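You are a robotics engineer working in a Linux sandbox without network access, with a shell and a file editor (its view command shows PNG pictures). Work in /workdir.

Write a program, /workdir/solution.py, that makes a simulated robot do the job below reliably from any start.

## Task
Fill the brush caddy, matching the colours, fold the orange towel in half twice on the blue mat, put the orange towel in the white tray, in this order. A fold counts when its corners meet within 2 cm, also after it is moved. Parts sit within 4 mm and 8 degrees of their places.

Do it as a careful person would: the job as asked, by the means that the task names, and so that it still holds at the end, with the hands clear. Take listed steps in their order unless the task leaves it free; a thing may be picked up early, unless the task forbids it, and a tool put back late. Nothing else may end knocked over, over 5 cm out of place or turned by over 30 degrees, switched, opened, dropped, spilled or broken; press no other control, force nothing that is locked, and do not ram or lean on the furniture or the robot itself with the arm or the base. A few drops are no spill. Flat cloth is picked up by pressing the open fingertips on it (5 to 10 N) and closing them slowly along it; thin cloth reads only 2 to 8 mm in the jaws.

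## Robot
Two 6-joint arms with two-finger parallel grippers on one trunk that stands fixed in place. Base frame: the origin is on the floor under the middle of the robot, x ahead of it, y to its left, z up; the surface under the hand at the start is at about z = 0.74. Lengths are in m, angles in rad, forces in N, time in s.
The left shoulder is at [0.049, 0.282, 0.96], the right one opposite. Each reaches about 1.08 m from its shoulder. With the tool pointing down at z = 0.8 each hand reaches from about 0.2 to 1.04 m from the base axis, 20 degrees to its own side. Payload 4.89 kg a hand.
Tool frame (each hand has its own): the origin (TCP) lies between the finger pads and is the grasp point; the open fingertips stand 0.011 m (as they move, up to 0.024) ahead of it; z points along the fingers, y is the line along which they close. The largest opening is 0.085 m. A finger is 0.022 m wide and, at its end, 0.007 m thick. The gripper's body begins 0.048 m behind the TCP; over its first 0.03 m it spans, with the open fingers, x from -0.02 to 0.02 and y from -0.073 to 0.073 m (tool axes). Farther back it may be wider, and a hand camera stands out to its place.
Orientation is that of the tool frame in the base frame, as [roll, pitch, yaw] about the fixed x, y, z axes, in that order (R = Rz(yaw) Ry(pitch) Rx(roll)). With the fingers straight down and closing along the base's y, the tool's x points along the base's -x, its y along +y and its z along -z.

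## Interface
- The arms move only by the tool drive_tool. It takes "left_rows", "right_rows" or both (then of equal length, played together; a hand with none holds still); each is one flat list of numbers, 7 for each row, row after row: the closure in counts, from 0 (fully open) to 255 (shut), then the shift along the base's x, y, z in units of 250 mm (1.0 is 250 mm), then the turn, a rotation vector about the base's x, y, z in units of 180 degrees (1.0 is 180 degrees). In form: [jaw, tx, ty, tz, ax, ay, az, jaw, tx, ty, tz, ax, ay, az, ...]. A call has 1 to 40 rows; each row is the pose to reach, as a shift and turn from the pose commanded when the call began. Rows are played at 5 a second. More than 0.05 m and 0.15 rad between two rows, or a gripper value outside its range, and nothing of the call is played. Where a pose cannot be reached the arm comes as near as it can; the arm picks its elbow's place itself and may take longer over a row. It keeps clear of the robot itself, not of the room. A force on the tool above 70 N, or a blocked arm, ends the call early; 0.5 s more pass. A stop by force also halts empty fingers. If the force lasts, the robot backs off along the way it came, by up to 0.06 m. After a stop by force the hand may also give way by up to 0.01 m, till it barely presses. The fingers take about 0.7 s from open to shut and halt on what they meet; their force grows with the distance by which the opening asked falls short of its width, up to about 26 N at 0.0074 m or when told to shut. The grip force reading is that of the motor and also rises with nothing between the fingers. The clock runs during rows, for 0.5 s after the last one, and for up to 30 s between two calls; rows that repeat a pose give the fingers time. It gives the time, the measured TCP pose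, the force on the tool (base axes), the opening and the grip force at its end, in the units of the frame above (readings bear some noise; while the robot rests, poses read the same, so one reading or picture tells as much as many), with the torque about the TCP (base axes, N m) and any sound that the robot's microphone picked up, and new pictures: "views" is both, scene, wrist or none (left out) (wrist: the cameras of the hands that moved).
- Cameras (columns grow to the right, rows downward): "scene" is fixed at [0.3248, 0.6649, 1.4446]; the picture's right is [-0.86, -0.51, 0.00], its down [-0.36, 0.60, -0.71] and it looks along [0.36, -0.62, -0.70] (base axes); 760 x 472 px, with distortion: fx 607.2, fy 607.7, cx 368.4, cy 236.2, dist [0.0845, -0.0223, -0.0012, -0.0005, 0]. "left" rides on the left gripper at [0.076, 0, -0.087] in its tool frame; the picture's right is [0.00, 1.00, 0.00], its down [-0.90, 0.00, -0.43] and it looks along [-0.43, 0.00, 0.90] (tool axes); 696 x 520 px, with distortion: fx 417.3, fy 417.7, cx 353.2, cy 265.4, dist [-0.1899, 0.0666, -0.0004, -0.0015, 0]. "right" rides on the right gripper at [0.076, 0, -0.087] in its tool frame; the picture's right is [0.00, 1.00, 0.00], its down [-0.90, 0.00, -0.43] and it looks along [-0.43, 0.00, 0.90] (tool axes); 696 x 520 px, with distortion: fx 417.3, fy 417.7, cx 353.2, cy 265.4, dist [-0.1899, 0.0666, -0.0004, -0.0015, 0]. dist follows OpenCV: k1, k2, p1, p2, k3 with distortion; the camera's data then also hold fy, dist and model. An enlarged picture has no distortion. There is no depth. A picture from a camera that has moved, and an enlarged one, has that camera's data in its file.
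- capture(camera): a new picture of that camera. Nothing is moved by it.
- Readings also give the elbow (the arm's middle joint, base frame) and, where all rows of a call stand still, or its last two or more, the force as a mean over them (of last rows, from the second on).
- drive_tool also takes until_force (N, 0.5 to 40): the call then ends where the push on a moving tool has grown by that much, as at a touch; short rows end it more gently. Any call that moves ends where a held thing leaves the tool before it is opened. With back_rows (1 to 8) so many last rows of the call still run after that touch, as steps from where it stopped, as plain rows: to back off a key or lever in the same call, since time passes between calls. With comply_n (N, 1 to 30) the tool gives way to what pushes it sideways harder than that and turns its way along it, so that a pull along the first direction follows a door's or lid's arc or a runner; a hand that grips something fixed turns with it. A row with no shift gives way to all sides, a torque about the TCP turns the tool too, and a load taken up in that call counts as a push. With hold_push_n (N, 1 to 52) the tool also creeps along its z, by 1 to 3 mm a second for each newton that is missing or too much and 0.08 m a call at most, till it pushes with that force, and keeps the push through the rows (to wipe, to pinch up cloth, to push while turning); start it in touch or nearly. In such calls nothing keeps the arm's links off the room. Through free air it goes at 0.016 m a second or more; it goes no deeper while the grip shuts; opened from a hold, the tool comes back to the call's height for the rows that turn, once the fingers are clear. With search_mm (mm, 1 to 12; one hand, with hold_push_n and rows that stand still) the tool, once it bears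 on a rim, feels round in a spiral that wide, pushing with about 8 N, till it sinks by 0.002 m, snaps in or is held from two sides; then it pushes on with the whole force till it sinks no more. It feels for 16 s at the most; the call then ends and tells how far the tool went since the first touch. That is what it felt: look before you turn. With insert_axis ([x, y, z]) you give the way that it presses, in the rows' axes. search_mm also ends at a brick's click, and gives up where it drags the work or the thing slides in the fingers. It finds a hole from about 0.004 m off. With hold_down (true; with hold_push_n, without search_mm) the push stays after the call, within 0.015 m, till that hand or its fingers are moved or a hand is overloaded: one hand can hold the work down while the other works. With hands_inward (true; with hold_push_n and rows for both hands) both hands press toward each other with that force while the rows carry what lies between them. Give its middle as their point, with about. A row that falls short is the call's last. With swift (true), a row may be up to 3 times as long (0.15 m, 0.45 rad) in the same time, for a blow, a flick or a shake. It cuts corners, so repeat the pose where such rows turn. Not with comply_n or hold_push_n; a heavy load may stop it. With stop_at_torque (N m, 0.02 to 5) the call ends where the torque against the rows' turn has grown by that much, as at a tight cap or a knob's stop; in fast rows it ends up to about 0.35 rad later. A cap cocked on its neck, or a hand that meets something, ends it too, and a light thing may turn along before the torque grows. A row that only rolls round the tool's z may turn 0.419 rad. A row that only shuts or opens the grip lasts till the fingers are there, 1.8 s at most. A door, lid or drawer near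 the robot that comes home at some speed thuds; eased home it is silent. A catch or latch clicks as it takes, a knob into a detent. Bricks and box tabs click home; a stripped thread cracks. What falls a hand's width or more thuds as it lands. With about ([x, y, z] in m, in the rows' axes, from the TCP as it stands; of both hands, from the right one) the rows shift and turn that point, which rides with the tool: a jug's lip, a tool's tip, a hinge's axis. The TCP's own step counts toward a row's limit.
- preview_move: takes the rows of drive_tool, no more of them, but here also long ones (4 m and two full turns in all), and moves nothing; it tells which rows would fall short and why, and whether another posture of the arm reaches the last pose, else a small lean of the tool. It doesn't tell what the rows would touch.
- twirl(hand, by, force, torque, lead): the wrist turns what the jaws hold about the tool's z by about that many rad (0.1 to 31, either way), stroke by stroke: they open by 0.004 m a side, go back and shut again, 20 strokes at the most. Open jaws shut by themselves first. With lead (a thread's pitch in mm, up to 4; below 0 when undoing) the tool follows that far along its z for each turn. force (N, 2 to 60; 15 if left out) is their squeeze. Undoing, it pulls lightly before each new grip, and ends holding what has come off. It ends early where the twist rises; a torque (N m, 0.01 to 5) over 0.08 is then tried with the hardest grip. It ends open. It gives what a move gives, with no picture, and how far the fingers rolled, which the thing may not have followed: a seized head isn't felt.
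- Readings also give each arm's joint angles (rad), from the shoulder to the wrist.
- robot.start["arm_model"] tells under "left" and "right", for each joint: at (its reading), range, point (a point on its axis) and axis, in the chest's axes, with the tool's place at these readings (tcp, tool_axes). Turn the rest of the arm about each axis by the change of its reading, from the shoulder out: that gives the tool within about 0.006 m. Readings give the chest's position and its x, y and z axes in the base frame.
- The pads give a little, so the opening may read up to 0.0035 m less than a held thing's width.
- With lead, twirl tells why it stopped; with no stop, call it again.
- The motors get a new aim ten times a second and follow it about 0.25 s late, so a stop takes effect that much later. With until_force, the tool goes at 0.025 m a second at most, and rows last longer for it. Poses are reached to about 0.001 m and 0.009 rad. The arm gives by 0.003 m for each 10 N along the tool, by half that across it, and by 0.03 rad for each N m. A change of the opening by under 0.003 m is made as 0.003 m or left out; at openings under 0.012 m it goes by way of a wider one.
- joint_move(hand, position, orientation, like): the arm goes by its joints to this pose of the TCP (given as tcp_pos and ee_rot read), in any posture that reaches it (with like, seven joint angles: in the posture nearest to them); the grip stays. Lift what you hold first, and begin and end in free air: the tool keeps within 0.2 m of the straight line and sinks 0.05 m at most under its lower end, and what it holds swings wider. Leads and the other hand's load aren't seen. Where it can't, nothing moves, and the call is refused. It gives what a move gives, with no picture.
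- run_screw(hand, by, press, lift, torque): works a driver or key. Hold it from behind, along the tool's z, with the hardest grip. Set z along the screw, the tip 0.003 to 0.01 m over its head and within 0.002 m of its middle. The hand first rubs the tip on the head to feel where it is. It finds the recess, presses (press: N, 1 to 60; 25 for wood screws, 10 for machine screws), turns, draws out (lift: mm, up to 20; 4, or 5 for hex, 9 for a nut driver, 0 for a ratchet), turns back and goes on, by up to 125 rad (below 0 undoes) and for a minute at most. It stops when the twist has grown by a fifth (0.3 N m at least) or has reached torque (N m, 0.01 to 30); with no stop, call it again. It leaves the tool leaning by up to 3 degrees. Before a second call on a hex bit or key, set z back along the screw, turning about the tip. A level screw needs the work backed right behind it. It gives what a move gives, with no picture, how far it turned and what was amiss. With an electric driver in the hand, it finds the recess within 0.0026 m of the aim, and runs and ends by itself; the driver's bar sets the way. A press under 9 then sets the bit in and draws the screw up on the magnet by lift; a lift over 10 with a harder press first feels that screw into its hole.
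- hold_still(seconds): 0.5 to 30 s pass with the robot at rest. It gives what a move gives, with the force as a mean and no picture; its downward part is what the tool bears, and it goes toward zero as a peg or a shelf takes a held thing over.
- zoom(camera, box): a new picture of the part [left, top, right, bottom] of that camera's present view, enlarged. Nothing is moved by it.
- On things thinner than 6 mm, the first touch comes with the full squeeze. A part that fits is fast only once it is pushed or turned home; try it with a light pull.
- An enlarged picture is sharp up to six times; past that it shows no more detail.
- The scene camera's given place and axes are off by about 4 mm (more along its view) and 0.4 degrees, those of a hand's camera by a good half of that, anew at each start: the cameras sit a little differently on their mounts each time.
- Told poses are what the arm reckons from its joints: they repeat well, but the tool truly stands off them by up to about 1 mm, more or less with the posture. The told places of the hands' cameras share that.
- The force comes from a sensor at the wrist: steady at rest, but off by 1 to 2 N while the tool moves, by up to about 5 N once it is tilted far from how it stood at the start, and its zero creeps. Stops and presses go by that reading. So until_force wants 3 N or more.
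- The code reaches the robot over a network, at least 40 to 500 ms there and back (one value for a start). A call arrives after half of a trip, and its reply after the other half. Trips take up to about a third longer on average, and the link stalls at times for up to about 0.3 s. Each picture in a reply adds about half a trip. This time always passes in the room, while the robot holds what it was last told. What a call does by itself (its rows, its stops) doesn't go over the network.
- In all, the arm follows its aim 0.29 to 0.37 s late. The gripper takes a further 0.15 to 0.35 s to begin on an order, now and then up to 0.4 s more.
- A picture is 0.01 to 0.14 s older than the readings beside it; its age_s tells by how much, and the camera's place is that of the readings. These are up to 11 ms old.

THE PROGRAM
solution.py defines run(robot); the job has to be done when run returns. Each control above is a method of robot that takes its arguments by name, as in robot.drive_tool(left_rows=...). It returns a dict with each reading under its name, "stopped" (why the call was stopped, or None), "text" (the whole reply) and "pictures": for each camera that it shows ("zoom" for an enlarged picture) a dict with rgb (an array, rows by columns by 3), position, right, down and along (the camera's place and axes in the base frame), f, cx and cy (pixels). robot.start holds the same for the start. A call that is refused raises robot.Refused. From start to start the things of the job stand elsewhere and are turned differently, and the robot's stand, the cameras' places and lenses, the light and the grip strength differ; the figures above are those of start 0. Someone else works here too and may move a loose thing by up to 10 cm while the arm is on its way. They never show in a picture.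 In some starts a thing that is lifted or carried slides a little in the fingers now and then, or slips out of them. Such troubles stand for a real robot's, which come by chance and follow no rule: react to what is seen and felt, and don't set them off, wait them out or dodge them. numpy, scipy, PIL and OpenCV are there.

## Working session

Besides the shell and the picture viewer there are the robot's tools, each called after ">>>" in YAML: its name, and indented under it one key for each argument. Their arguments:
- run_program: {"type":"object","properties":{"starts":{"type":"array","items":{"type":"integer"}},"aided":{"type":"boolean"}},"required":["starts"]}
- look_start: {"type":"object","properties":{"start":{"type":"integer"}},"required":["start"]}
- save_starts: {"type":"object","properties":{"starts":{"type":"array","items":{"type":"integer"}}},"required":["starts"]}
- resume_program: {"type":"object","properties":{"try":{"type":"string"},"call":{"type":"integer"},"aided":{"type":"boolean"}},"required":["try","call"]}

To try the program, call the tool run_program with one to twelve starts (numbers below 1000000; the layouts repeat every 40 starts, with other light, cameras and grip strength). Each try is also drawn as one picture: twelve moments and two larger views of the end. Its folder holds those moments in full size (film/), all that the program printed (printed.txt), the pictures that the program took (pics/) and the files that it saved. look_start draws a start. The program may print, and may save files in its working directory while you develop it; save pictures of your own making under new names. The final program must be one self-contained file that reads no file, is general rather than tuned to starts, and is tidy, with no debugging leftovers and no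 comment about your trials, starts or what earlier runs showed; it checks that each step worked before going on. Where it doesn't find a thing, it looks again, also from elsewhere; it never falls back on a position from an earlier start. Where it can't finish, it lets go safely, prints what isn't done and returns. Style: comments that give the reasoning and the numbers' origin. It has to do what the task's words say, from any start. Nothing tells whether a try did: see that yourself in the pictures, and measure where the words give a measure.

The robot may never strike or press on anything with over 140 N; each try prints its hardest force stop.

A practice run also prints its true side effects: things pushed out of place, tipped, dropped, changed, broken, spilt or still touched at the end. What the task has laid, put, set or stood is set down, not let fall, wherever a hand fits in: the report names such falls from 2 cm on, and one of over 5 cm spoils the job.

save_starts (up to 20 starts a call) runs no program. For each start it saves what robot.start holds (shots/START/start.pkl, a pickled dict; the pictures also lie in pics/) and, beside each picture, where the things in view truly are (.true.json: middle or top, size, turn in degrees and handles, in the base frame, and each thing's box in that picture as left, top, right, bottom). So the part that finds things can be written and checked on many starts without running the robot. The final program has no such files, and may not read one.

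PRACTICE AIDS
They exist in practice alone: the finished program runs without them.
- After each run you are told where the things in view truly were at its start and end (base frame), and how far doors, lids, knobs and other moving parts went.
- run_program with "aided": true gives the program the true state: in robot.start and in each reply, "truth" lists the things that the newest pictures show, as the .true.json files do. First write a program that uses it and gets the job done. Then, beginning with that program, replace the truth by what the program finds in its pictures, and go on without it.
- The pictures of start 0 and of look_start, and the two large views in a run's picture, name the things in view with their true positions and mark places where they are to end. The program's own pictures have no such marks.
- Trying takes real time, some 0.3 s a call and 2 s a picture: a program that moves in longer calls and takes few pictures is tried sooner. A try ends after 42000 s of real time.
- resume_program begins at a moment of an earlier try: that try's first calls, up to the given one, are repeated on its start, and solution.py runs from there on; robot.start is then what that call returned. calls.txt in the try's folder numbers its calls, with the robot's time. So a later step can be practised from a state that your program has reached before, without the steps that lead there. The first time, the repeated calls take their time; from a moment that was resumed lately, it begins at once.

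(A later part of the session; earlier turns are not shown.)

>>> run_program:
  starts: [122,125,127,142,158,171]
  aided: true

```text
start 122: the program ran to its end; ended at 827 s after 361 calls; force stops 0; side effects: none; picture: runs/068_start122/film.png
truly, at the start (base frame, m): brush caddy middle [0.85, 0.11, 0.758], turned 132.0 degrees; red dauber brush middle [0.666, 0.119, 0.784], turned -91.0 degrees; green dauber brush middle [0.533, 0.288, 0.784], turned 162.0 degrees; yellow dauber brush middle [0.543, 0.131, 0.784], turned 131.0 degrees; black dauber brush middle [0.443, 0.2, 0.784], turned 166.0 degrees; teal bottle middle [0.531, 0.201, 0.79], turned -93.0 degrees; purple bottle middle [0.426, 0.267, 0.79], turned 43.0 degrees; orange towel middle [0.666, -0.155, 0.759], its own corners [[0.593, -0.078, 0.743], [0.597, -0.195, 0.743], [0.699, -0.3, 0.743], [0.637, -0.066, 0.772]], 29% lying open; blue mat top [0.645, -0.13, 0.74], turned 90.0 degrees; tray top [0.605, -0.48, 0.744], turned -90.0 degrees; white tray middle [0.605, -0.48, 0.755], turned -90.0 degrees
truly, at the end (base frame, m): brush caddy middle [0.851, 0.109, 0.758], turned 132.0 degrees; red dauber brush middle [0.909, 0.086, 0.792], turned -86.0 degrees; green dauber brush middle [0.871, 0.127, 0.792], turned 152.0 degrees; yellow dauber brush middle [0.834, 0.169, 0.792], turned 144.0 degrees; black dauber brush middle [0.83, 0.091, 0.792], turned -118.0 degrees; teal bottle middle [0.868, 0.05, 0.798], turned -68.0 degrees; purple bottle middle [0.791, 0.132, 0.798], turned 61.0 degrees; orange towel middle [0.6, -0.473, 0.756], its own corners [[0.534, -0.401, 0.747], [0.523, -0.402, 0.753], [0.519, -0.405, 0.757], [0.528, -0.398, 0.763]], 27% lying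 open; blue mat top [0.645, -0.13, 0.74], turned 90.0 degrees; tray top [0.605, -0.48, 0.744], turned -90.0 degrees; white tray middle [0.605, -0.48, 0.755], turned -90.0 degrees
t207 open 0.29 155x244 0.75 | spread 1 2  t259 open 1.0 317x317 0.98 | t293 f1 (1,-15)(3,1) | t334 f2 (0,5)(1,-5)(0,0)(-2,0) max 10 est 10 | t367 f2 (-1,6)(3,-5)(-1,-3)(-1,4) max 12 est 10 | FORCED The folds are not neat; opening the towel again
t371 open 0.27 169x165 0.94 | hang 0? peel3+ t405 open 0.28 200x168 0.82 | hang None t439 open 0.27 191x162 0.83 | hang 0 peel1- peel1- the fingers didn't get all plies of the towel; looking again
t478 open 0.27 184x165 0.83 | hang None t514 open 0.24 201x145 0.78 | hang 1 t548 open 0.39 331x169 0.68 | spread 3 1  t600 open 0.37 204x313 0.57 | spread 3 1? far t652 open 0.54 310x305 0.56 | shove [ 0.03 -0.01] t668 open 0.56 298x316 0.59 | spread 2 1  t719 open 1.0 316x317 0.97 | t754 f1 (1,-17)(2,-1) | t795 f2 (-1,2)(-1,0)(2,-7)(0,4) max 11 est 12 | t827 f2 (-1,8)(0,-3)(3,-7)(-4,2) max 16 est 12 | Done: the caddy is filled and the folded towel lies in the tray.

start 125: the program ran to its end; ended at 1392 s after 646 calls; force stops 0; side effects: none; picture: runs/068_start125/film.png
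truly, at the start (base frame, m): brush caddy middle [0.619, 0.237, 0.758], turned 161.0 degrees; red dauber brush middle [0.337, 0.174, 0.784], turned 90.0 degrees; green dauber brush middle [0.332, 0.395, 0.784], turned 32.0 degrees; yellow dauber brush middle [0.317, 0.294, 0.784], turned -145.0 degrees; black dauber brush middle [0.37, 0.295, 0.784], turned 169.0 degrees; teal bottle middle [0.471, 0.207, 0.79], turned 152.0 degrees; purple bottle middle [0.48, 0.282, 0.79], turned 33.0 degrees; orange towel middle [0.509, -0.048, 0.759], its own corners [[0.408, 0.007, 0.743], [0.447, -0.106, 0.743], [0.57, -0.175, 0.743], [0.481, -0.026, 0.786]], 34% lying open; blue mat top [0.495, -0.08, 0.74], turned 90.0 degrees
truly, at the end (base frame, m): brush caddy middle [0.617, 0.242, 0.758], turned 157.0 degrees; red dauber brush middle [0.679, 0.247, 0.792], turned 113.0 degrees; green dauber brush middle [0.628, 0.268, 0.792], turned 18.0 degrees; yellow dauber brush middle [0.577, 0.29, 0.792], turned -142.0 degrees; black dauber brush middle [0.605, 0.216, 0.792], turned 80.0 degrees; teal bottle middle [0.657, 0.196, 0.798], turned -126.0 degrees; purple bottle middle [0.555, 0.238, 0.798], turned 71.0 degrees; orange towel middle [0.446, -0.448, 0.756], its own corners [[0.371, -0.379, 0.77], [0.36, -0.38, 0.755], [0.365, -0.378, 0.75], [0.375, -0.377, 0.747]], 27% lying open; blue mat top [0.495, -0.08, 0.74], turned 90.0 degrees; tray top [0.455, -0.43, 0.744], turned -90.0 degrees; white tray middle [0.455, -0.43, 0.755], turned -90.0 degrees
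nd; looking again
t736 open 0.27 175x168 0.93 | hang None the towel is not in the right hand; looking again
t759 open 0.27 176x168 0.93 | hang None the towel is not in the right hand; looking again
t783 open 0.27 176x168 0.93 | hang None the towel is not in the right hand; looking again
t805 open 0.27 176x168 0.93 | hang None the towel is not in the right hand; looking again
t828 open 0.27 176x168 0.93 | hang None the towel is not in the right hand; looking again
t857 open 0.27 176x168 0.93 | hang None the towel is not in the right hand; looking again
t885 open 0.27 176x168 0.93 | hang None the towel is not in the right hand; looking again
t908 open 0.27 176x168 0.93 | hang None the towel is not in the right hand; looking again
t930 open 0.27 176x168 0.93 | hang None the towel is not in the right hand; looking again
t952 open 0.27 176x168 0.93 | hang None the towel is not in the right hand; looking again
t977 open 0.27 175x168 0.93 | hang None the towel is not in the right hand; looking again
t999 open 0.27 175x168 0.93 | hang None the towel is not in the right hand; looking again
t1029 open 0.27 175x168 0.93 | hang None the towel is not in the right hand; looking again
t1051 open 0.28 175x168 0.93 | hang None the towel is not in the right hand; looking again
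t1076 open 0.27 175x168 0.93 | hang None the towel is not in the right hand; looking again
t1104 open 0.27 176x168 0.93 | hang None the towel is not in the right hand; looking again
t1128 open 0.27 176x168 0.93 | hang None the towel is not in the right hand; looking again
t1150 open 0.27 175x168 0.93 | hang None the towel is not in the right hand; looking again
t1179 open 0.27 176x167 0.93 | hang None the towel is not in the right hand; looking again
t1201 open 0.27 175x168 0.93 | hang None the towel is not in the right hand; looking again
t1224 open 0.27 175x168 0.94 | hang None the towel is not in the right hand; looking again
t1246 open 0.27 175x168 0.93 | hang None the towel is not in the right hand; looking again
t1271 open 0.27 176x168 0.93 | hang None the towel is not in the right hand; looking again
t1294 open 0.27 175x168 0.93 | hang None the towel is not in the right hand; looking again
t1319 open 0.27 176x167 0.93 | hang None the towel is not in the right hand; looking again
t1347 open 0.27 175x168 0.93 | hang None the towel is not in the right hand; looking again
t1370 open 0.27 175x168 0.94 | hang None the towel is not in the right hand; looking again
t1392 open 0.27 175x168 0.93 | limit

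start 127: the program ran to its end; ended at 880 s after 373 calls; force stops 0; side effects: none; picture: runs/068_start127/film.png
truly, at the start (base frame, m): brush caddy middle [0.658, 0.347, 0.758], turned 98.0 degrees; red dauber brush middle [0.688, 0.149, 0.784], turned -83.0 degrees; green dauber brush middle [0.503, 0.163, 0.784], turned 52.0 degrees; yellow dauber brush middle [0.509, 0.389, 0.784], turned 51.0 degrees; black dauber brush middle [0.595, 0.15, 0.784], turned -165.0 degrees; teal bottle middle [0.843, 0.237, 0.79], turned 169.0 degrees; purple bottle middle [0.496, 0.312, 0.79], turned 159.0 degrees; orange towel middle [0.76, -0.109, 0.759], its own corners [[0.7, -0.013, 0.743], [0.682, -0.129, 0.743], [0.77, -0.256, 0.743], [0.749, -0.024, 0.775]], 30% lying open; blue mat top [0.695, -0.08, 0.74], turned 90.0 degrees; tray top [0.655, -0.43, 0.744], turned -90.0 degrees
truly, at the end (base frame, m): brush caddy middle [0.657, 0.347, 0.758], turned 98.0 degrees; red dauber brush middle [0.693, 0.295, 0.792], turned -71.0 degrees; green dauber brush middle [0.685, 0.351, 0.792], turned 24.0 degrees; yellow dauber brush middle [0.676, 0.407, 0.792], turned -33.0 degrees; black dauber brush middle [0.63, 0.344, 0.792], turned -134.0 degrees; teal bottle middle [0.636, 0.287, 0.798], turned 146.0 degrees; purple bottle middle [0.621, 0.399, 0.798], turned 135.0 degrees; orange towel middle [0.66, -0.424, 0.757], its own corners [[0.581, -0.355, 0.767], [0.569, -0.356, 0.758], [0.585, -0.358, 0.752], [0.588, -0.358, 0.747]], 27% lying open; blue mat top [0.695, -0.08, 0.74], turned 90.0 degrees; tray top [0.655, -0.43, 0.744], turned -90.0 degrees; white tray middle [0.655, -0.43, 0.755], turned -90.0 degrees
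t215 open 0.3 155x248 0.75 | spread 1 2  t272 open 0.94 314x315 0.94 | spread 1 2  t330 open 0.99 316x323 0.96 | t366 f1 (-5,-13)(-1,-1) | t412 f2 (2,3)(2,-9)(-2,3)(-1,4) max 13 est 13 | t446 f2 (3,2)(2,-12)(-2,3)(-3,9) max 22 est 12 | FORCED The folds are not neat; opening the towel again
t451 open 0.27 173x169 0.93 | hang None the towel is not in the right hand; looking again
t480 open 0.26 174x169 0.93 | hang None the towel is not in the right hand; looking again
t509 open 0.27 173x170 0.93 | hang None the towel is not in the right hand; looking again
t546 open 0.27 174x169 0.93 | hang 3? peel3+ t583 open 0.27 183x181 0.83 | hang 0 stopped in row 1 (right hand): the held thing left the tool; the commanded pose is now the measured one; looking again
t608 open 0.27 183x180 0.83 | spread 0 2?  t669 open 0.34 159x305 0.71 | hang 1 t709 open 0.56 229x396 0.60 | spread 0 3 far t766 open 0.98 317x317 0.98 | t803 f1 (-6,-10)(5,-1) | t847 f2 (2,4)(-1,-9)(3,1)(-2,3) max 13 est 14 | t880 f2 (-2,0)(-1,-12)(1,4)(1,7) max 19 est 12 | Done: the caddy is filled and the folded towel lies in the tray.

start 142: the program ran to its end; ended at 844 s after 348 calls; force stops 0; side effects: none; picture: runs/068_start142/film.png
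truly, at the start (base frame, m): brush caddy middle [0.839, 0.147, 0.758], turned 55.0 degrees; red dauber brush middle [0.586, 0.222, 0.784], turned -59.0 degrees; green dauber brush middle [0.6, 0.275, 0.784], turned -179.0 degrees; yellow dauber brush middle [0.777, 0.288, 0.784], turned -39.0 degrees; black dauber brush middle [0.52, 0.282, 0.784], turned 22.0 degrees; teal bottle middle [0.717, 0.325, 0.79], turned 38.0 degrees; purple bottle middle [0.652, 0.43, 0.79], turned -142.0 degrees; orange towel middle [0.659, -0.094, 0.759], its own corners [[0.612, 0.005, 0.743], [0.579, -0.113, 0.743], [0.637, -0.237, 0.743], [0.663, -0.001, 0.761]], 29% lying open; blue mat top [0.695, -0.08, 0.74], turned 90.0 degrees; tray top [0.655, -0.43, 0.744], turned -90.0 degrees; white tray middle [0.655, -0.43, 0.755], turned -90.0 degrees
truly, at the end (base frame, m): brush caddy middle [0.835, 0.15, 0.758], turned 54.0 degrees; red dauber brush middle [0.825, 0.088, 0.792], turned 0.0 degrees; green dauber brush middle [0.858, 0.134, 0.792], turned -134.0 degrees; yellow dauber brush middle [0.89, 0.18, 0.792], turned 2.0 degrees; black dauber brush middle [0.811, 0.167, 0.792], turned 9.0 degrees; teal bottle middle [0.779, 0.121, 0.798], turned -34.0 degrees; purple bottle middle [0.846, 0.212, 0.798], turned -135.0 degrees; orange towel middle [0.649, -0.425, 0.756], its own corners [[0.567, -0.353, 0.754], [0.577, -0.352, 0.748], [0.59, -0.35, 0.747], [0.582, -0.347, 0.76]], 27% lying open; blue mat top [0.695, -0.08, 0.74], turned 90.0 degrees; tray top [0.655, -0.43, 0.744], turned -90.0 degrees; white tray middle [0.655, -0.43, 0.755], turned -90.0 degrees
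t232 open 0.29 158x239 0.75 | spread 1 2  t286 open 1.0 318x316 0.98 | t323 f1 (3,-17)(6,-4) | t367 f2 (-4,3)(1,-7)(5,0)(-3,5) max 13 est 14 | t400 f2 (-9,0)(-3,-9)(7,1)(6,10) max 21 est 15 | FORCED The folds are not neat; opening the towel again
t404 open 0.26 174x168 0.94 | hang None t444 open 0.34 305x156 0.69 | hang 3 peel3- peel3- peel2- peel2- peel1- peel1+ t526 open 0.55 347x242 0.64 | spread 2 3  the hands would meet; looking again
t566 open 0.73 293x299 0.75 | shove [-0.02 -0.04] the hands would meet; looking again
t582 open 0.73 320x280 0.81 | shove [-0.04 -0.03] t600 open 0.82 343x280 0.84 | spread 3 X  t653 open 0.83 311x295 0.91 | spread 3 2 far t712 open 1.0 319x320 0.96 | t749 f1 (-2,13)(5,-3) | t794 f2 (1,-10)(3,1)(-2,5)(-2,3) max 15 est 14 | shove [-0.    0.05] t808 f2 (1,-10)(2,2)(-2,5)(-2,3) max 15 est 13 | t843 f2 (3,-12)(2,-2)(-1,11)(-4,3) max 23 est 14 | Done: the caddy is filled and the folded towel lies in the tray.

start 158: the program ran to its end; ended at 1366 s after 494 calls; force stops 0; side effects: none; picture: runs/068_start158/film.png
truly, at the start (base frame, m): brush caddy middle [0.893, 0.123, 0.758], turned -23.0 degrees; red dauber brush middle [0.89, 0.334, 0.784], turned -108.0 degrees; green dauber brush middle [0.786, 0.319, 0.784], turned 120.0 degrees; yellow dauber brush middle [0.709, 0.168, 0.784], turned -170.0 degrees; black dauber brush middle [0.632, 0.277, 0.784], turned 101.0 degrees; teal bottle middle [0.704, 0.418, 0.79], turned -168.0 degrees; purple bottle middle [0.632, 0.188, 0.79], turned 67.0 degrees; orange towel middle [0.842, -0.17, 0.759], its own corners [[0.775, -0.082, 0.743], [0.769, -0.203, 0.743], [0.857, -0.317, 0.743], [0.821, -0.081, 0.77]], 30% lying open; blue mat top [0.795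, -0.13, 0.74], turned 90.0 degrees; tray top [0.755, -0.48, 0.744], turned -90.0 degrees
truly, at the end (base frame, m): brush caddy middle [0.89, 0.124, 0.758], turned -24.0 degrees; red dauber brush middle [0.828, 0.121, 0.792], turned -125.0 degrees; green dauber brush middle [0.879, 0.098, 0.792], turned 108.0 degrees; yellow dauber brush middle [0.929, 0.077, 0.792], turned -173.0 degrees; black dauber brush middle [0.902, 0.15, 0.792], turned 178.0 degrees; teal bottle middle [0.851, 0.173, 0.798], turned 123.0 degrees; purple bottle middle [0.953, 0.127, 0.798], turned 111.0 degrees; orange towel middle [0.756, -0.479, 0.757], its own corners [[0.695, -0.406, 0.747], [0.682, -0.399, 0.772], [0.674, -0.407, 0.757], [0.683, -0.408, 0.748]], 27% lying open; blue mat top [0.795, -0.13, 0.74], turned 90.0 degrees; tray top [0.755, -0.48, 0.744], turned -90.0 degrees; white tray middle [0.755, -0.48, 0.755], turned -90.0 degrees
t255 open 0.3 156x243 0.75 | shove [-0.04  0.04] t274 open 0.33 168x250 0.73 | spread 1 2  t336 open 0.98 316x317 0.97 | t376 f1 (-4,-19)(3,-6) | t429 f2 (3,-2)(0,-10)(0,3)(-3,9) max 18 est 17 | t465 f2 (4,0)(-1,-10)(-1,0)(-4,10) max 20 est 16 | FORCED The folds are not neat; opening the towel again
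t471 open 0.27 175x166 0.93 | hang None t506 open 0.41 374x148 0.72 | hang 0? peel3+ t544 open 0.47 400x191 0.59 | spread X 2 far a corner of the towel is not where it should be; looking again
t565 open 0.47 401x191 0.59 | spread X 2 far a corner of the towel is not where it should be; looking again
t586 open 0.47 401x191 0.59 | hang None a hand didn't get where it was sent; looking again
t626 open 0.24 170x205 0.67 | hang 2 t669 open 0.35 375x158 0.57 | spread 2 X  t726 open 0.35 202x343 0.50 | hang None t765 open 0.27 249x154 0.69 | hang None the towel is not in the right hand; looking again
t802 open 0.28 243x162 0.71 | hang None t850 open 0.4 305x191 0.66 | shove [0.03 0.08] t870 open 0.39 301x200 0.64 | spread 0 2 far t938 open 0.5 281x288 0.61 | shove [-0.07  0.03] t961 open 0.49 307x254 0.63 | hang None t998 open 0.22 156x197 0.70 | hang 1 t1039 open 0.48 392x193 0.61 | spread 1 0 far t1102 open 0.5 309x310 0.49 | shove [-0.03  0.02] t1120 open 0.5 293x300 0.54 | spread X 3  t1182 open 0.55 308x325 0.53 | spread 1 0 far t1240 open 1.0 317x321 0.95 | t1279 f1 (2,-16)(3,-4) | t1330 f2 (-1,5)(-1,3)(2,-9)(2,1) max 14 est 13 | t1365 f2 (1,11)(-6,-1)(2,-9)(3,0) max 21 est 14 | Done: the caddy is filled and the folded towel lies in the tray.

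start 171: the program ran to its end; ended at 1465 s after 660 calls; force stops 0; side effects: none; picture: runs/068_start171/film.png
truly, at the start (base frame, m): brush caddy middle [0.644, -0.057, 0.758], turned -92.0 degrees; red dauber brush middle [0.762, -0.047, 0.784], turned -76.0 degrees; green dauber brush middle [0.549, -0.017, 0.784], turned 162.0 degrees; yellow dauber brush middle [0.483, -0.036, 0.784], turned 123.0 degrees; black dauber brush middle [0.425, 0.015, 0.784], turned -81.0 degrees; teal bottle middle [0.48, -0.108, 0.79], turned 13.0 degrees; purple bottle middle [0.411, -0.113, 0.79], turned 130.0 degrees; orange towel middle [0.657, -0.364, 0.761], its own corners [[0.581, -0.29, 0.743], [0.593, -0.407, 0.743], [0.685, -0.491, 0.744], [0.615, -0.305, 0.784]], 27% lying open; blue mat top [0.595, -0.38, 0.74], turned 90.0 degrees; tray top [0.555, -0.73, 0.744], turned -90.0 degrees; white tray middle [0.555, -0.73, 0.755], turned -90.0 degrees
truly, at the end (base frame, m): brush caddy middle [0.647, -0.054, 0.758], turned -91.0 degrees; red dauber brush middle [0.62, 0.003, 0.792], turned -79.0 degrees; green dauber brush middle [0.619, -0.054, 0.792], turned 118.0 degrees; yellow dauber brush middle [0.618, -0.11, 0.792], turned 103.0 degrees; black dauber brush middle [0.675, -0.055, 0.792], turned -36.0 degrees; teal bottle middle [0.677, 0.0, 0.798], turned 2.0 degrees; purple bottle middle [0.673, -0.111, 0.798], turned 142.0 degrees; orange towel middle [0.552, -0.747, 0.756], its own corners [[0.479, -0.68, 0.771], [0.465, -0.68, 0.753], [0.472, -0.677, 0.749], [0.483, -0.674, 0.747]], 27% lying open; blue mat top [0.595, -0.38, 0.74], turned 90.0 degrees; tray top [0.555, -0.73, 0.744], turned -90.0 degrees; white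 tray middle [0.555, -0.73, 0.755], turned -90.0 degrees
looking again
t817 open 0.27 175x170 0.92 | hang None the towel is not in the right hand; looking again
t840 open 0.27 177x168 0.92 | hang None the towel is not in the right hand; looking again
t863 open 0.27 176x170 0.92 | hang None the towel is not in the right hand; looking again
t887 open 0.27 175x171 0.92 | hang None the towel is not in the right hand; looking again
t910 open 0.27 175x171 0.92 | hang None the towel is not in the right hand; looking again
t935 open 0.28 175x171 0.92 | hang None the towel is not in the right hand; looking again
t958 open 0.28 176x170 0.92 | hang None the towel is not in the right hand; looking again
t982 open 0.27 175x170 0.92 | hang None the towel is not in the right hand; looking again
t1004 open 0.27 175x171 0.92 | hang None the towel is not in the right hand; looking again
t1028 open 0.27 175x171 0.92 | hang None the towel is not in the right hand; looking again
t1051 open 0.27 175x170 0.92 | hang None the towel is not in the right hand; looking again
t1075 open 0.27 177x169 0.92 | hang None the towel is not in the right hand; looking again
t1098 open 0.27 175x170 0.92 | hang None the towel is not in the right hand; looking again
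t1122 open 0.27 177x169 0.92 | hang None the towel is not in the right hand; looking again
t1146 open 0.28 175x170 0.92 | hang None the towel is not in the right hand; looking again
t1171 open 0.27 175x170 0.92 | hang None the towel is not in the right hand; looking again
t1195 open 0.27 177x168 0.92 | hang None the towel is not in the right hand; looking again
t1220 open 0.27 177x169 0.92 | hang None the towel is not in the right hand; looking again
t1242 open 0.27 176x171 0.92 | hang None the towel is not in the right hand; looking again
t1266 open 0.27 177x169 0.92 | hang None the towel is not in the right hand; looking again
t1289 open 0.27 177x169 0.92 | hang None the towel is not in the right hand; looking again
t1312 open 0.28 177x169 0.92 | hang None the towel is not in the right hand; looking again
t1337 open 0.27 177x169 0.92 | hang None the towel is not in the right hand; looking again
t1360 open 0.27 176x170 0.92 | hang None the towel is not in the right hand; looking again
t1388 open 0.27 177x169 0.92 | hang None the towel is not in the right hand; looking again
t1412 open 0.28 178x169 0.92 | hang None the towel is not in the right hand; looking again
t1441 open 0.27 176x170 0.92 | hang None the towel is not in the right hand; looking again
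t1465 open 0.27 177x169 0.92 | limit
```

```bash
cd /workdir && wc -l src/*.py && cat src/f_towel.py
```

```text
   244 src/a_base.py
   223 src/b_rig.py
   259 src/c_caddyvision.py
   388 src/d_caddy.py
   217 src/e_towelvision.py
   676 src/f_towel.py
    33 src/g_run.py
  2040 total


# ---------------------------------------------------------------- folding the towel

SHUT_TIP = tip_ahead(0)
HELD = 0.027    # a pinched corner is held this far inside both its edges
HALF = SIDE / 2 - HELD      # so the hands hold an edge straight at twice this apart
# From the lower end to the outside of the second crease, when the upper end lies right: half the
# side, and a little more for what the crease rolls back when the hand lets go.
CREASE = SIDE / 2 + 0.002


def other(hand):
    return HANDS[hand == "left"]


class Pinch:
    """A pleat that is gathered from the towel's rim at `xy` along `inward`.

    The outer finger stands on the mat, so that the lowest ply is taken too, and the tool leans
    so that the inner one bears as well.
    """

    # By the number of plies: opening, lean, push, and the least that the jaws read with all held.
    WAYS = {1: (0.05, 0.05, 7, 0.0015), 2: (0.05, 0.1, 9, 0.004), 4: (0.07, 0.2, 10, 0.008)}

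    def __init__(self, xy, inward, yaw, plies=1):
        self.xy, self.inward = xy, inward
        self.opening, lean, self.push, self.least = self.WAYS[plies]
        tips = at_height(xy + inward * (self.opening / 2 - 0.005), TABLE + min(plies * PLY / 2, 0.008))
        self.pose = Pose(tips, yaw, lean * inward, tip_ahead(self.opening))

    @staticmethod
    def at_corner(hand, corner, far=False):
        """Along the diagonal, or nearer the longer leg if little of the other one lies free."""
        # The inner pad comes down 45 mm from the corner and reaches 12 mm to each side.
        angle = np.arcsin(np.clip((min(corner.lengths) - 0.012) / 0.045, 0.14, np.sqrt(0.5)))
        long = int(np.argmax(corner.lengths))
        inward = unit(np.cos(angle) * corner.legs[long] + np.sin(angle) * corner.legs[1 - long])
        side = SIGN[hand] * np.pi / 2
        yaw = wrap(bearing(inward) + side)
        # Past 2.2 rad the wrist may come to its stop, so the fingers swap their parts.
        pinch = Pinch(corner.xy, inward, wrap(yaw + np.pi * (abs(yaw) > 2.2)))
        # The turn after which the towel's near edge, or its `far` one, points to the other hand.
        pinch.turn = wrap(-side - bearing(corner.legs[(hand == "left") != far]))
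        return pinch


class Hold:
    """Two places for the hands, which follow each other anticlockwise round the towel. The rim
    between them becomes the near edge, or the far one if the hands need to turn less for that."""

    def __init__(self, first, last):
        self.apart, self.true = distance(first.xy, last.xy), first.score * last.score
        # Two true corners a side apart are neighbours for sure; all else is a guess.
        self.sure = self.true > 0.2 and self.apart > SIDE - 0.04
        for self.far in (False, True):
            self.corners = dict(zip(HANDS, (last, first) if self.far else (first, last)))
            self.pinches = {hand: Pinch.at_corner(hand, corner, self.far)
                            for hand, corner in self.corners.items()}
            self.turn = max(abs(pinch.turn) for pinch in self.pinches.values())
            if self.turn < (1.6 if self.sure else 1.9):
                break


class TowelJob:
    """Spreads the towel, folds it twice and lays it in the tray."""

    def __init__(self, rig, mat, caddy):
        self.rig, self.mat, self.caddy = rig, mat, caddy
        self.middle, self.tray = mat, None
        # Where a lost towel is looked for: on the mat, then round it, beginning with the tray.
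        self.elsewhere = itertools.cycle([np.zeros(2), *(0.25 * heading(np.arange(-1, 3) * np.pi / 2))])
        self.folds, self.carried, self.gap = 0, False, None
        self.stacked = 0    # plies that may lie under the top corner since folds were given up
        self.refolds = self.hangs = self.misses = 0
        self.spreads = []   # the holds tried since the towel was last hung out or folded
        # The towel is spread from the mat's near side on, as far as the arms can fold up. Its
        # middle line keeps from the tray on the right as far as the caddy on the left allows.
        self.near = max(mat[0] - 0.17, 0.35)
        for self.line in mat[1] - np.arange(0.005, 0.046, 0.005):
            edge = np.array([self.near, self.line + SIDE / 2]) + np.outer(np.arange(34), [0.01, 0])
            if caddy.gap(edge).min() > 0.025 and caddy.gap(edge[0]) > 0.1:
                break

    def run(self):
        # From a heap to the tray it takes five steps, and about eight more to begin again.
        for self.steps_left in range(60, 0, -1):
            try:
                if self.step():
                    break
            except Failed as trouble:
                print(f"{trouble}; looking again")
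                self.let_go()
        else:
            raise Failed("the towel is not " + ("in the tray" if self.folds == 2 else "folded twice"))
        if self.gap > 0.02:
            raise Failed(f"the towel is in the tray, but with its corners {self.gap:.3f} m apart")

    def step(self):
        """See how the towel lies and do what comes next. Gives whether it is done."""
        if self.tray is None:
            self.look_for_tray()
        outline = self.survey()
        sheet = Sheet(outline, -np.pi / 2 * self.carried)
        if self.folds and not self.is_neat(sheet):
            print("The folds are not neat; opening the towel again")
            self.give_up_folds()
        elif self.folds == 2:
            self.look_for_tray()
            if self.tray.gap(outline.xy).max() < 0.002:
                return True
            self.carry(outline, sheet)
        elif self.folds == 1:
            self.fold_across(outline, sheet)
        elif corners := self.flat_corners(outline, sheet):
            if self.make_room(outline, {hand: Pinch.at_corner(hand, corners[hand]) for hand in HANDS}):
                self.fold_over(corners)
        else:
            self.stacked = max(self.stacked, int(sheet.has_size(1)))
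            self.open_out(outline)
        return False

    def is_neat(self, sheet):
        if self.folds < 2 or not sheet.has_size(2):
            return sheet.has_size(self.folds)
        # The gap is measured to about 2 mm, so at first it has to be that much under 2 cm.
        # A packet that there is no time to do again is kept as it is.
        self.gap = sheet.corner_gap()
        return self.gap < (0.0185 if self.refolds < 2 else 0.02) or self.steps_left < 15

    def give_up_folds(self):
        if self.folds:
            self.stacked, self.refolds = 2 ** self.folds - 1, self.refolds + 1
        self.folds, self.carried = 0, False

    def flat_corners(self, outline, sheet):
        """The near corners, if the towel lies open and no pleat would get into a pinch there."""
        found = {(far, hand): corner for corner in outline.corners() for far in (0, 1) for hand in HANDS
                 if distance(corner.xy, sheet.place(far * sheet.depth,
                                                    (hand == "right") * sheet.width)) < 0.03}
        near = {hand: found.get((0, hand)) for hand in HANDS}
        if not (sheet.has_size(0) and sheet.fill > 0.93 and all(near.values())):
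            return None
        # A pleat takes up 3 cm or more. A far corner may be hidden by the caddy.
        sides = [distance(one.xy, two.xy) for one, two in itertools.combinations(found.values(), 2)]
        legs = [min(corner.lengths) for corner in near.values()]
        return near if min(sides) > SIDE - 0.022 and min(legs) > 0.034 else None

    # ------------------------------------------------------------ looking

    def facing(self, hand, xy, far, yaw=0.0):
        """The pose that shows this place from `far`, from as straight above as the arm can."""
        # The middle of what the fingers leave free of the picture is 0.27 rad off the tool's z.
        beside, ahead = 0.076 - far * np.sin(0.27), far * np.cos(0.27) - 0.087
        return self.rig.reaching(hand, at_height(xy + beside * heading(yaw), TABLE), yaw,
                                 -0.27 * heading(yaw), ahead)

    def outline(self, hand, centre):
        view = self.rig.view(hand)
        view.hide(self.caddy.hull(), 2)     # its wood is nearly the towel's colour
        floor = TRAY_FLOOR if self.carried else TABLE
        return Outline(view, centre, floor + 2 ** self.folds * PLY - 0.001)

    def look(self, hand, xy, far, yaw=0.0):
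        self.rig.look(hand, self.facing(hand, xy, far, yaw), opening=OPEN)
        return self.outline(hand, xy)

    def park(self, hand):
        """Where a hand waits, out of the other one's way and picture."""
        y = max(self.line + 0.36, 0.05) if hand == "left" else self.line - 0.26
        return self.rig.reaching(hand, [self.near, y, 1.05], 0.0, (0, 0.15 * SIGN[hand]))

    def survey(self):
        """The whole outline of the towel."""
        self.rig.go("left", self.park("left"), opening=OPEN, roughly=True)
        far = (0.45, 0.36, 0.3)[self.folds]
        for _ in range(4):
            try:
                outline = self.look("right", self.middle, far)
            except Failed:
                self.middle = self.mat + next(self.elsewhere)
                raise
            moved, self.middle = distance(outline.middle, self.middle), outline.middle
            if not outline.seen.all():
                far = min(far + 0.05, 0.5)
            elif far > 0.4 and np.ptp(outline.xy, axis=0).max() < 0.3 and not self.folds:
                far = 0.38      # a heap is small, and its hems show better from nearer by
            elif moved < 0.04:
                break
        return outline

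    def look_for_tray(self):
        """Find the tray, which stands right of the mat; first in the picture at hand."""
        near = self.mat + [0, -0.33] if self.tray is None else self.tray.xy
        for off in ([None] if self.tray else []) + [(0, 0.03), (-0.08, 0.08), (0.08, 0)]:
            if off:
                self.rig.go("left", self.park("left"), opening=OPEN, roughly=True)
                self.rig.look("right", self.facing("right", near + off, 0.42), opening=OPEN)
            tray, fit = find_tray(self.rig.view("right"), near, 0.16)
            if fit > 0.4:       # a true fit gives 0.6 to 0.9, a false one about 0.1
                self.tray = tray
                return
        raise Failed("the tray is not in sight")

    # ------------------------------------------------------------ handling cloth

    def clearance(self, pose, opening):
        """The hand's least gap to the caddy and to the tray's rim."""
        points = pose.pos + hand_points(opening) @ pose.rot.T
        to_rim = abs(self.tray.gap(points[points[:, 2] < TRAY_RIM + 0.005, :2]))
        return min(self.caddy.clearance(points), to_rim.min(initial=0.1))

    def room(self, hand, pinch, shift=(0, 0)):
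        """The least of the hand's clearance and of what the arm has to spare at this pinch."""
        pose = pinch.pose.shifted(at_height(shift, 0))
        return min(self.clearance(pose, pinch.opening), self.rig.spare_fold(hand, pose),
                   self.rig.spare_reach(hand, pose.shifted(0.03 * UP)),
                   pose.point(-WRIST)[1] - self.rig.right_limit + 0.02)

    def holding(self, hand):
        """Shut on nothing the jaws read 0; a pleat of one ply reads 3 mm or more."""
        return not self.rig.asked[hand] and self.rig.opening(hand) > 0.0015

    def check_holding(self, *hands):
        for hand in hands:
            if not self.holding(hand):
                raise Failed(f"the towel is not in the {hand} hand")

    def tips(self, hand):
        return self.rig.pose(hand).point(SHUT_TIP)

    def held_at(self, hand, xy, z, yaw, lean=(0.0, 0.0)):
        """The pose with the shut fingertips at this place."""
        return self.rig.reaching(hand, at_height(xy, z), yaw, lean, SHUT_TIP)

    def pinch(self, pinches):
        """Press the open fingertips on the cloth, shut them slowly and lift a little."""
        rig, way = self.rig, next(iter(pinches.values()))

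        def each(leg):
            return {hand: leg(hand, pinch) for hand, pinch in pinches.items()}

        rig.move(each(lambda hand, pinch: [(self.above(hand, pinch.pose, 0.09), way.opening),
                                           (pinch.pose.shifted(0.025 * UP), None)]), rest=1)
        rig.move(each(lambda hand, pinch: [(pinch.pose.shifted(0.002 * UP), None)]),
                 speed=0.02, until_force=6)
        rig.move(each(lambda hand, pinch: [(None, None)]), least=3, hold_push_n=way.push)
        # Sliding inward while they shut, the fingers take the cloth well up between the pads.
        rig.move(each(lambda hand, pinch: [
            (rig.pose(hand).shifted(at_height(0.012 * pinch.inward, 0)), 0.0)]),
            least=round(way.opening / 0.007), rest=2, hold_push_n=way.push)
        rig.move(each(lambda hand, pinch: [(rig.pose(hand).shifted(0.02 * UP), None)]), speed=0.1)
        if min(map(rig.opening, pinches)) < way.least:
            raise Failed("the fingers didn't get all plies of the towel")

    def peel(self, hand, pinch, under):
        """Like a pinch, but the fingertips pass just over `under` plies and leave them lying.
        Gives whether there was anything on top of them."""
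        def tips(opening, along, z):
            return Pose(at_height(pinch.xy + along * pinch.inward, z), pinch.pose.yaw,
                        0.12 * pinch.inward, tip_ahead(opening))

        rig, along = self.rig, pinch.opening / 2 - 0.005
        start = tips(pinch.opening, along, TABLE + (under + 0.5) * PLY)
        rig.go(hand, self.above(hand, start, 0.08), start.shifted(0.025 * UP),
               opening=pinch.opening, rest=1)
        rig.go(hand, start, speed=0.02, until_force=4)
        z = rig.pose(hand).point(tip_ahead(pinch.opening))[2]
        # The inner finger stands nearly still while the outer one pushes the ply's edge to it.
        rig.go(hand, tips(0, 2 * along, z), opening=0.0, least=8, rest=3)
        rig.go(hand, tips(0, 2 * along, z + 0.02), speed=0.1, roughly=True)
        return self.holding(hand)

    def take_top(self, hand, pinch, stacked):
        """Take the top ply alone, where up to so many others lie under it."""
        ladder = np.arange(stacked + 0.5, 0.75, -0.5)
        if not any(self.peel(hand, pinch, under) for under in ladder):
            self.pinch({hand: pinch})

    def above(self, hand, pose, by):
        """The same fingertips' place this much higher, leaning more if the reach needs it."""
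        return self.rig.reaching(hand, pose.point(SHUT_TIP) + by * UP, pose.yaw, pose.lean, SHUT_TIP)

    def rise(self, *hands):
        """Straight up, to above everything on the table."""
        poses = {hand: self.rig.pose(hand) for hand in hands}
        self.rig.move({hand: [(self.above(hand, pose, max(0.9 - pose.pos[2], 0)), None)]
< truncated lines 298-427 >
...aken first waits, so that the other hand has room."""
        stays, pinch = hold.corners[other(hand)].xy, hold.pinches[other(hand)].pose
        between, taken = hold.corners[hand].xy - stays, hold.pinches[hand].pose
        apart = np.clip(hold.apart - 0.03, 0.22, 0.25)
        for toward in (0.0, 0.5, 1.0, 2.0):     # along the edge if it can, else more to its side
            xy = stays + apart * unit(unit(between) + [0, toward * SIGN[hand]])
            pose = self.held_at(hand, xy, TABLE + 0.09, taken.yaw)
            look = self.facing(other(hand), stays, 0.25, pinch.yaw)
            if self.clearance(pose, 0.02) > 0.015 and self.rig.can({
                    hand: [(taken, None)] + [(pose, None)] * 3,
                    other(hand): [(self.park(other(hand)), None)] * 2 + [(look, None), (pinch, None)]}):
                return pose
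        return None

    def open_out(self, outline):
        """Spread the towel with both hands; or else hang it out by one corner, to stretch it."""
        # A hold or corner that couldn't be taken is passed over after a while.
        for hold in self.holds(outline)[self.misses // 3:5] if self.stacked < 2 else []:
            shift = self.shift_for(outline, hold.pinches)
            if shift is None:
                continue
            if shift.any():
                self.misses += 1
                self.shove(outline, shift)
                return
            # The more covered corner is taken first, as lifting the other one might bury it.
            first = min(HANDS, key=lambda hand: (isinstance(hold.corners[hand], Corner),
                                                 min(*hold.corners[hand].lengths, 0.04)))
            if aside := self.aside(first, hold):
                self.spreads.append(hold)
                self.misses += 1
                self.spread(hold, first, aside)
                self.misses = 0
                return
        true = sorted((corner for corner in outline.corners() if corner.score > 0.4),
                      key=lambda corner: -min(*corner.lengths, 0.05))
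        corner = (true + [None])[self.misses % (len(true) + 1)]
        if not corner or self.make_room(outline, {"right": Pinch.at_corner("right", corner)}):
            self.hang_out(outline, corner)

    def hang_out(self, outline, corner=None):
        """Lift the towel by a corner, or by a pleat in its middle, and draw it out on the mat."""
        rig, hand = self.rig, "right"
        self.give_up_folds()
        self.misses += 1
        # The diagonal runs to the near left, so that an edge may come to face the robot.
        end, axis, yaw = np.array([self.near + 0.01, self.line + 0.09]), heading(-0.5), 0.0
        if corner:
            # Corners on top of each other would stay so; every third time that is allowed for.
            pinch = self.aim(hand, corner)
            self.take_top(hand, pinch, max(self.stacked, self.hangs % 3 // 2))
            self.stacked, yaw = 0, bearing(axis) + wrap(pinch.pose.yaw - bearing(pinch.inward))
        else:
            z = self.press_on(outline.core, 0.05)
            rig.go(hand, self.held_at(hand, outline.core, z, yaw), opening=0.0, least=7, rest=2)
        self.check_holding(hand)
        self.hangs, self.spreads, self.misses = self.hangs + 1, [], 0
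        rig.go(hand, self.above(hand, rig.pose(hand), 0.2),
               *(self.held_at(hand, end + along * axis, TABLE + z, yaw)
                 for along, z in ((0.2, 0.46), (0.36, 0.45))), speed=0.15, rest=3)
        self.check_holding(hand)
        rig.go(hand, *(self.held_at(hand, end + along * axis, TABLE + z, yaw)
                       for along, z in ((0.36, 0.39), (0.05, 0.05), (0, 0.012))), speed=0.12)
        self.smooth_out({hand: axis})
        self.middle = end + 0.17 * axis

    def aim(self, hand, corner, far=False, within=0.025):
        """Look at the corner again from close by, just before it is taken."""
        yaw = Pinch.at_corner(hand, corner).pose.yaw
        for _ in range(2):
            outline = self.look(hand, corner.xy, 0.25, yaw)
            seen = corner_near(outline.corners(slack=1.0) if isinstance(corner, Corner)
                               else outline.straights(), corner.xy, within)
            moved, corner, within = distance(seen.xy, corner.xy), seen, 0.025
            if moved < 0.03:
                break
        pinch = Pinch.at_corner(hand, corner, far)
        if self.room(hand, pinch) < 0.003:
            raise Failed(f"the {hand} hand has no room at its corner")
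        return pinch

    def spread(self, hold, first, aside):
        """Let the towel hang from both hands and draw it flat onto the mat."""
        rig, second = self.rig, other(first)
        rig.go(second, self.park(second), roughly=True)
        pinches = {first: self.aim(first, hold.corners[first], hold.far)}
        self.take_top(first, pinches[first], self.stacked)
        rig.go(first, aside, speed=0.1)
        self.check_holding(first)
        pinches[second] = self.aim(second, hold.corners[second], hold.far, within=0.07)
        self.take_top(second, pinches[second], self.stacked)
        self.stacked = 0
        yaws = {hand: pinch.pose.yaw + pinch.turn for hand, pinch in pinches.items()}
        left, right = map(self.tips, HANDS)
        half, slant = distance(left, right) / 2, wrap(bearing(left - right) - np.pi / 2)

        def swung(rest):
            """The hands go round each other to stand side by side, with this much still to go."""
            middle = rest * (left + right) / 2 + (1 - rest) * np.array([self.near + 0.12, self.line, 0.95])
            return {hand: self.held_at(hand, middle[:2] + SIGN[hand] * half * left_of(heading(rest * slant)),
                                       middle[2], yaws[hand] - rest * pinches[hand].turn) for hand in HANDS}

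        def leg(before, z):
            """So far before the place where the held edge is set down."""
            return self.both(2 * HALF - before if hold.far else before, z, half, yaws)

        self.together(*map(swung, (0.67, 0.33, 0)), self.both(0.15, 1.1, half, yaws), speed=0.15, rest=2)
        self.together(self.both(0.15, 1.1, SIDE / 2 - 0.008, yaws), speed=0.015, until_force=3)
        half = distance(*map(self.tips, HANDS)) / 2 - 0.003
        self.together(leg(0.27, 1.1), speed=0.15, rest=3)
        self.together(leg(0.27, 1.045), leg(0.05, 0.785), leg(0.0, TABLE + 0.01), speed=0.12)
        self.smooth_out({hand: turned(pinch.inward, pinch.turn) for hand, pinch in pinches.items()})
        self.middle = np.array([self.near + HALF, self.line])

    # ------------------------------------------------------------ folding

    def fold_over(self, corners):
        """Hang the towel from its near corners, lay it down away from the robot, and bring
        those corners back onto the lower ones."""
        self.rig.move({hand: [(self.facing(hand, corners[hand].xy, 0.25, SIGN[hand] * np.pi / 4), OPEN)]
                       for hand in HANDS}, rest=1, roughly=True, views="wrist")
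        self.pinch({hand: Pinch.at_corner(hand, corner_near(
            self.outline(hand, corners[hand].xy).corners(slack=1.0), corners[hand].xy, 0.02)) for hand in HANDS})

        def leg(ahead, z, degrees):
            return self.both(ahead, z, HALF, {hand: SIGN[hand] * np.radians(degrees) for hand in HANDS}, left)

        left = 0.0
        for tries_left in (2, 1, 0):
            self.together(leg(0.05, 0.925, 70), leg(-0.04, 1.045, 100), speed=0.15, rest=2)
            self.together(leg(0.06, 1.01, 100), leg(0.13, 0.965, 100), leg(0.18, 0.885, 45),
                          leg(0.1, 0.835, 45), speed=0.12, rest=1, views="wrist")
            if lower := self.lower_corners():
                # The towel may hang askew. The right hand needs 25 mm between it and the tray.
                short = 0.025 - self.tray.gap(lower[1] + [HELD, 0])
                if short < 0.005 or not tries_left:
                    break
                left = min(left + short, 0.03)
        else:
            self.together(leg(0.05, 0.925, 70), leg(0.15, 1.1, 45), speed=0.15)
            raise Failed("the towel's lower edge doesn't come to lie flat")

        def over(lower, ahead, z, half=HALF):
            # The second fold leaves the inner ply 21 mm longer than the outer one. Laid half of
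            # that to the right, it ends half of that off at either end.
            right = unit(lower[1] - lower[0])
            middle = (lower[0] + lower[1]) / 2 + ahead * left_of(right) + 0.0105 * right
            return {hand: self.held_at(hand, middle - SIGN[hand] * half * turned(right, -0.025), TABLE + z,
                                       bearing(left_of(right)) + SIGN[hand] * np.pi / 4)
                    for hand in HANDS}

        # Now that the lower edge is known, a little over half of the towel is laid down again, so
        # that the upper half comes back taut and finds the crease by itself.
        self.together(over(lower, 0.12, 0.125), over(lower, 0.175, 0.11), over(lower, 0.12, 0.11),
                      over(lower, 0.07, 0.085), speed=0.1, rest=1, views="wrist")
        lower = self.lower_corners() or lower
        self.together(over(lower, 0.042, 0.045), over(lower, HELD + 0.003, 0.016, HALF - 0.005), speed=0.08)
        right = unit(lower[1] - lower[0])
        away = left_of(right)
        self.smooth_out({hand: unit(away + SIGN[hand] * right) for hand in HANDS}, plies=2)
        self.spreads = []
        self.folds, self.middle = 1, (lower[0] + lower[1]) / 2 + SIDE / 4 * away

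    def lower_corners(self):
        """The two corners that lie on the mat under the hands, if both lie flat."""
        lower = []
        for hand in HANDS:
            expected = np.array([self.near + 0.03, self.line + SIGN[hand] * SIDE / 2])
            near = [corner for corner in self.outline(hand, expected).corners()
                    if distance(corner.xy, expected) < 0.07 and corner.score > 0.3]
            if not near:
                return None
            lower.append(min(near, key=lambda corner: distance(corner.xy, expected)).xy)
        return lower if abs(distance(*lower) - SIDE) < 0.015 else None

    def fold_across(self, outline, sheet):
        """Take the strip's left end in an arc onto its right end."""
        rig, hand = self.rig, "right"
        right, away, yaw = sheet.right, sheet.away, bearing(sheet.away)

        def on_end(outline, side):
            """The place on this end's rim that lies 6 cm from the open side, near the corners."""
            inside = outline.rim(sheet.centre + side * 0.09 * right, -away) + 0.06 * away
            return outline.rim(inside, side * right)

        def over(xy, along, z, back=0.0):
            return self.held_at(hand, xy + along * right, TABLE + z, yaw, -back * right)

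        start = on_end(outline, -1)
        pinch = Pinch(start, right, yaw, plies=2)
        if not self.make_room(outline, {hand: pinch}):
            return
        self.pinch({hand: pinch})
        rig.go(hand, over(start, 0.04, 0.045), over(start, 0.08, 0.1), over(start, 0.15, 0.125),
               speed=0.12, rest=1, views="wrist")
        self.check_holding(hand)
        # The lying half slides a little as the other one is lifted, so its end is measured now.
        end = on_end(self.outline(hand, sheet.centre), 1) + 0.001 * away
        along, back, lower_end = -0.09, 0.3, None
        rig.go(hand, over(end, -0.115, 0.09, back), over(end, along, 0.045, back), speed=0.12)
        # How much cloth the pinch has taken differs, so the hand stops short and then draws the
        # crease to its place, watched by the left camera. It rolls half as far as the hand goes.
        inside = end - 0.035 * away - 0.1 * right
        for _ in range(5):
            self.check_holding(hand)
            seen = self.look("left", inside - 0.03 * right, 0.32, np.pi / 2)
            if lower_end is None:       # later the upper end covers it
                lower_end = seen.rim(inside, right)
            short = 2 * ((lower_end - seen.rim(inside, -right, PLY)) @ right - CREASE)
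            if short < 0.002 or along > -0.025:
                break
            along += min(short + 0.001, 0.025)
            rig.go(hand, over(end, along, 0.04, back), speed=0.04, rest=1)
        rig.go("left", self.park("left"), roughly=True)
        # The cloth that is gathered in the jaws falls outward as the hand draws off.
        rig.go(hand, opening=0.04, rest=1)
        rig.go(hand, *(over(end, along + 0.03, z, back) for z in (0.042, 0.09)), speed=0.08)
        self.folds, self.middle = 2, sheet.centre + SIDE / 4 * right
        self.stroke(end - 0.035 * away, right)

    def stroke(self, end, way):
        """Brush over the packet to this end, so that no corner stays curled back."""
        def over(along, z):
            return self.held_at("right", end + along * way, TABLE + z, bearing(left_of(way)))

        self.rig.go("right", over(-0.1, 0.09), opening=0.001)
        self.rig.go("right", over(-0.1, 0.032), over(-0.08, 0.028), over(-0.005, 0.028), over(-0.005, 0.06), speed=0.06)
        self.rise("right")

    def carry(self, outline, sheet):
        """Let the packet hang from its open corner, where the pinch keeps all four corners
        together, and lay it into the tray with its closed corner first."""
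        rig, hand = self.rig, "right"
        inward = unit(sheet.away - sheet.right)
        pinch = Pinch(sheet.place(0.003, sheet.width - 0.003), inward, bearing(inward) - np.pi / 2, 4)
        if not self.make_room(outline, {hand: pinch}):
            return
        self.pinch({hand: pinch})
        held = self.tips(hand)[:2]
        hangs = sheet.place(sheet.depth, 0) - held
        free = np.linalg.norm(hangs) - 0.015
        # A quarter turn takes the held corner to the tray's left, so the arm keeps off the wall.
        turn = wrap(self.tray.yaw - bearing(sheet.away)) - np.pi / 2
        goal = self.tray.xy + turned(held - sheet.centre + 0.008 * pinch.inward, turn)

        def over(xy, along, z, turn):
            return self.held_at(hand, xy + along * turned(unit(hangs), turn), TABLE + z,
                                pinch.pose.yaw + turn, 0.3 * turned(pinch.inward, turn))

        rig.go(hand, over(held, 0.015, 0.07, 0), over(held, 0.07, free + 0.07, 0), speed=0.1)
        rig.go(hand, over(goal, 0.95 * free, free + 0.07, turn), speed=0.12, rest=2)
        self.check_holding(hand)
        # It is drawn a little as it lands, since slack in a ply would shift that ply's corner.
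        rig.go(hand, *(over(goal, along * free, height * free + 0.004, turn)
                       for along, height in ((0.95, 1), (0.47, 0.7), (0.1, 0.35), (0, 0.1))), speed=0.08)
        self.middle, self.carried = self.tray.xy, True
        rig.go(hand, over(goal, -0.005, 0.036, turn), opening=0.04, least=3, rest=1)
        rig.go(hand, over(goal, -0.015, 0.076, turn), speed=0.08)
        self.rise(hand)
```

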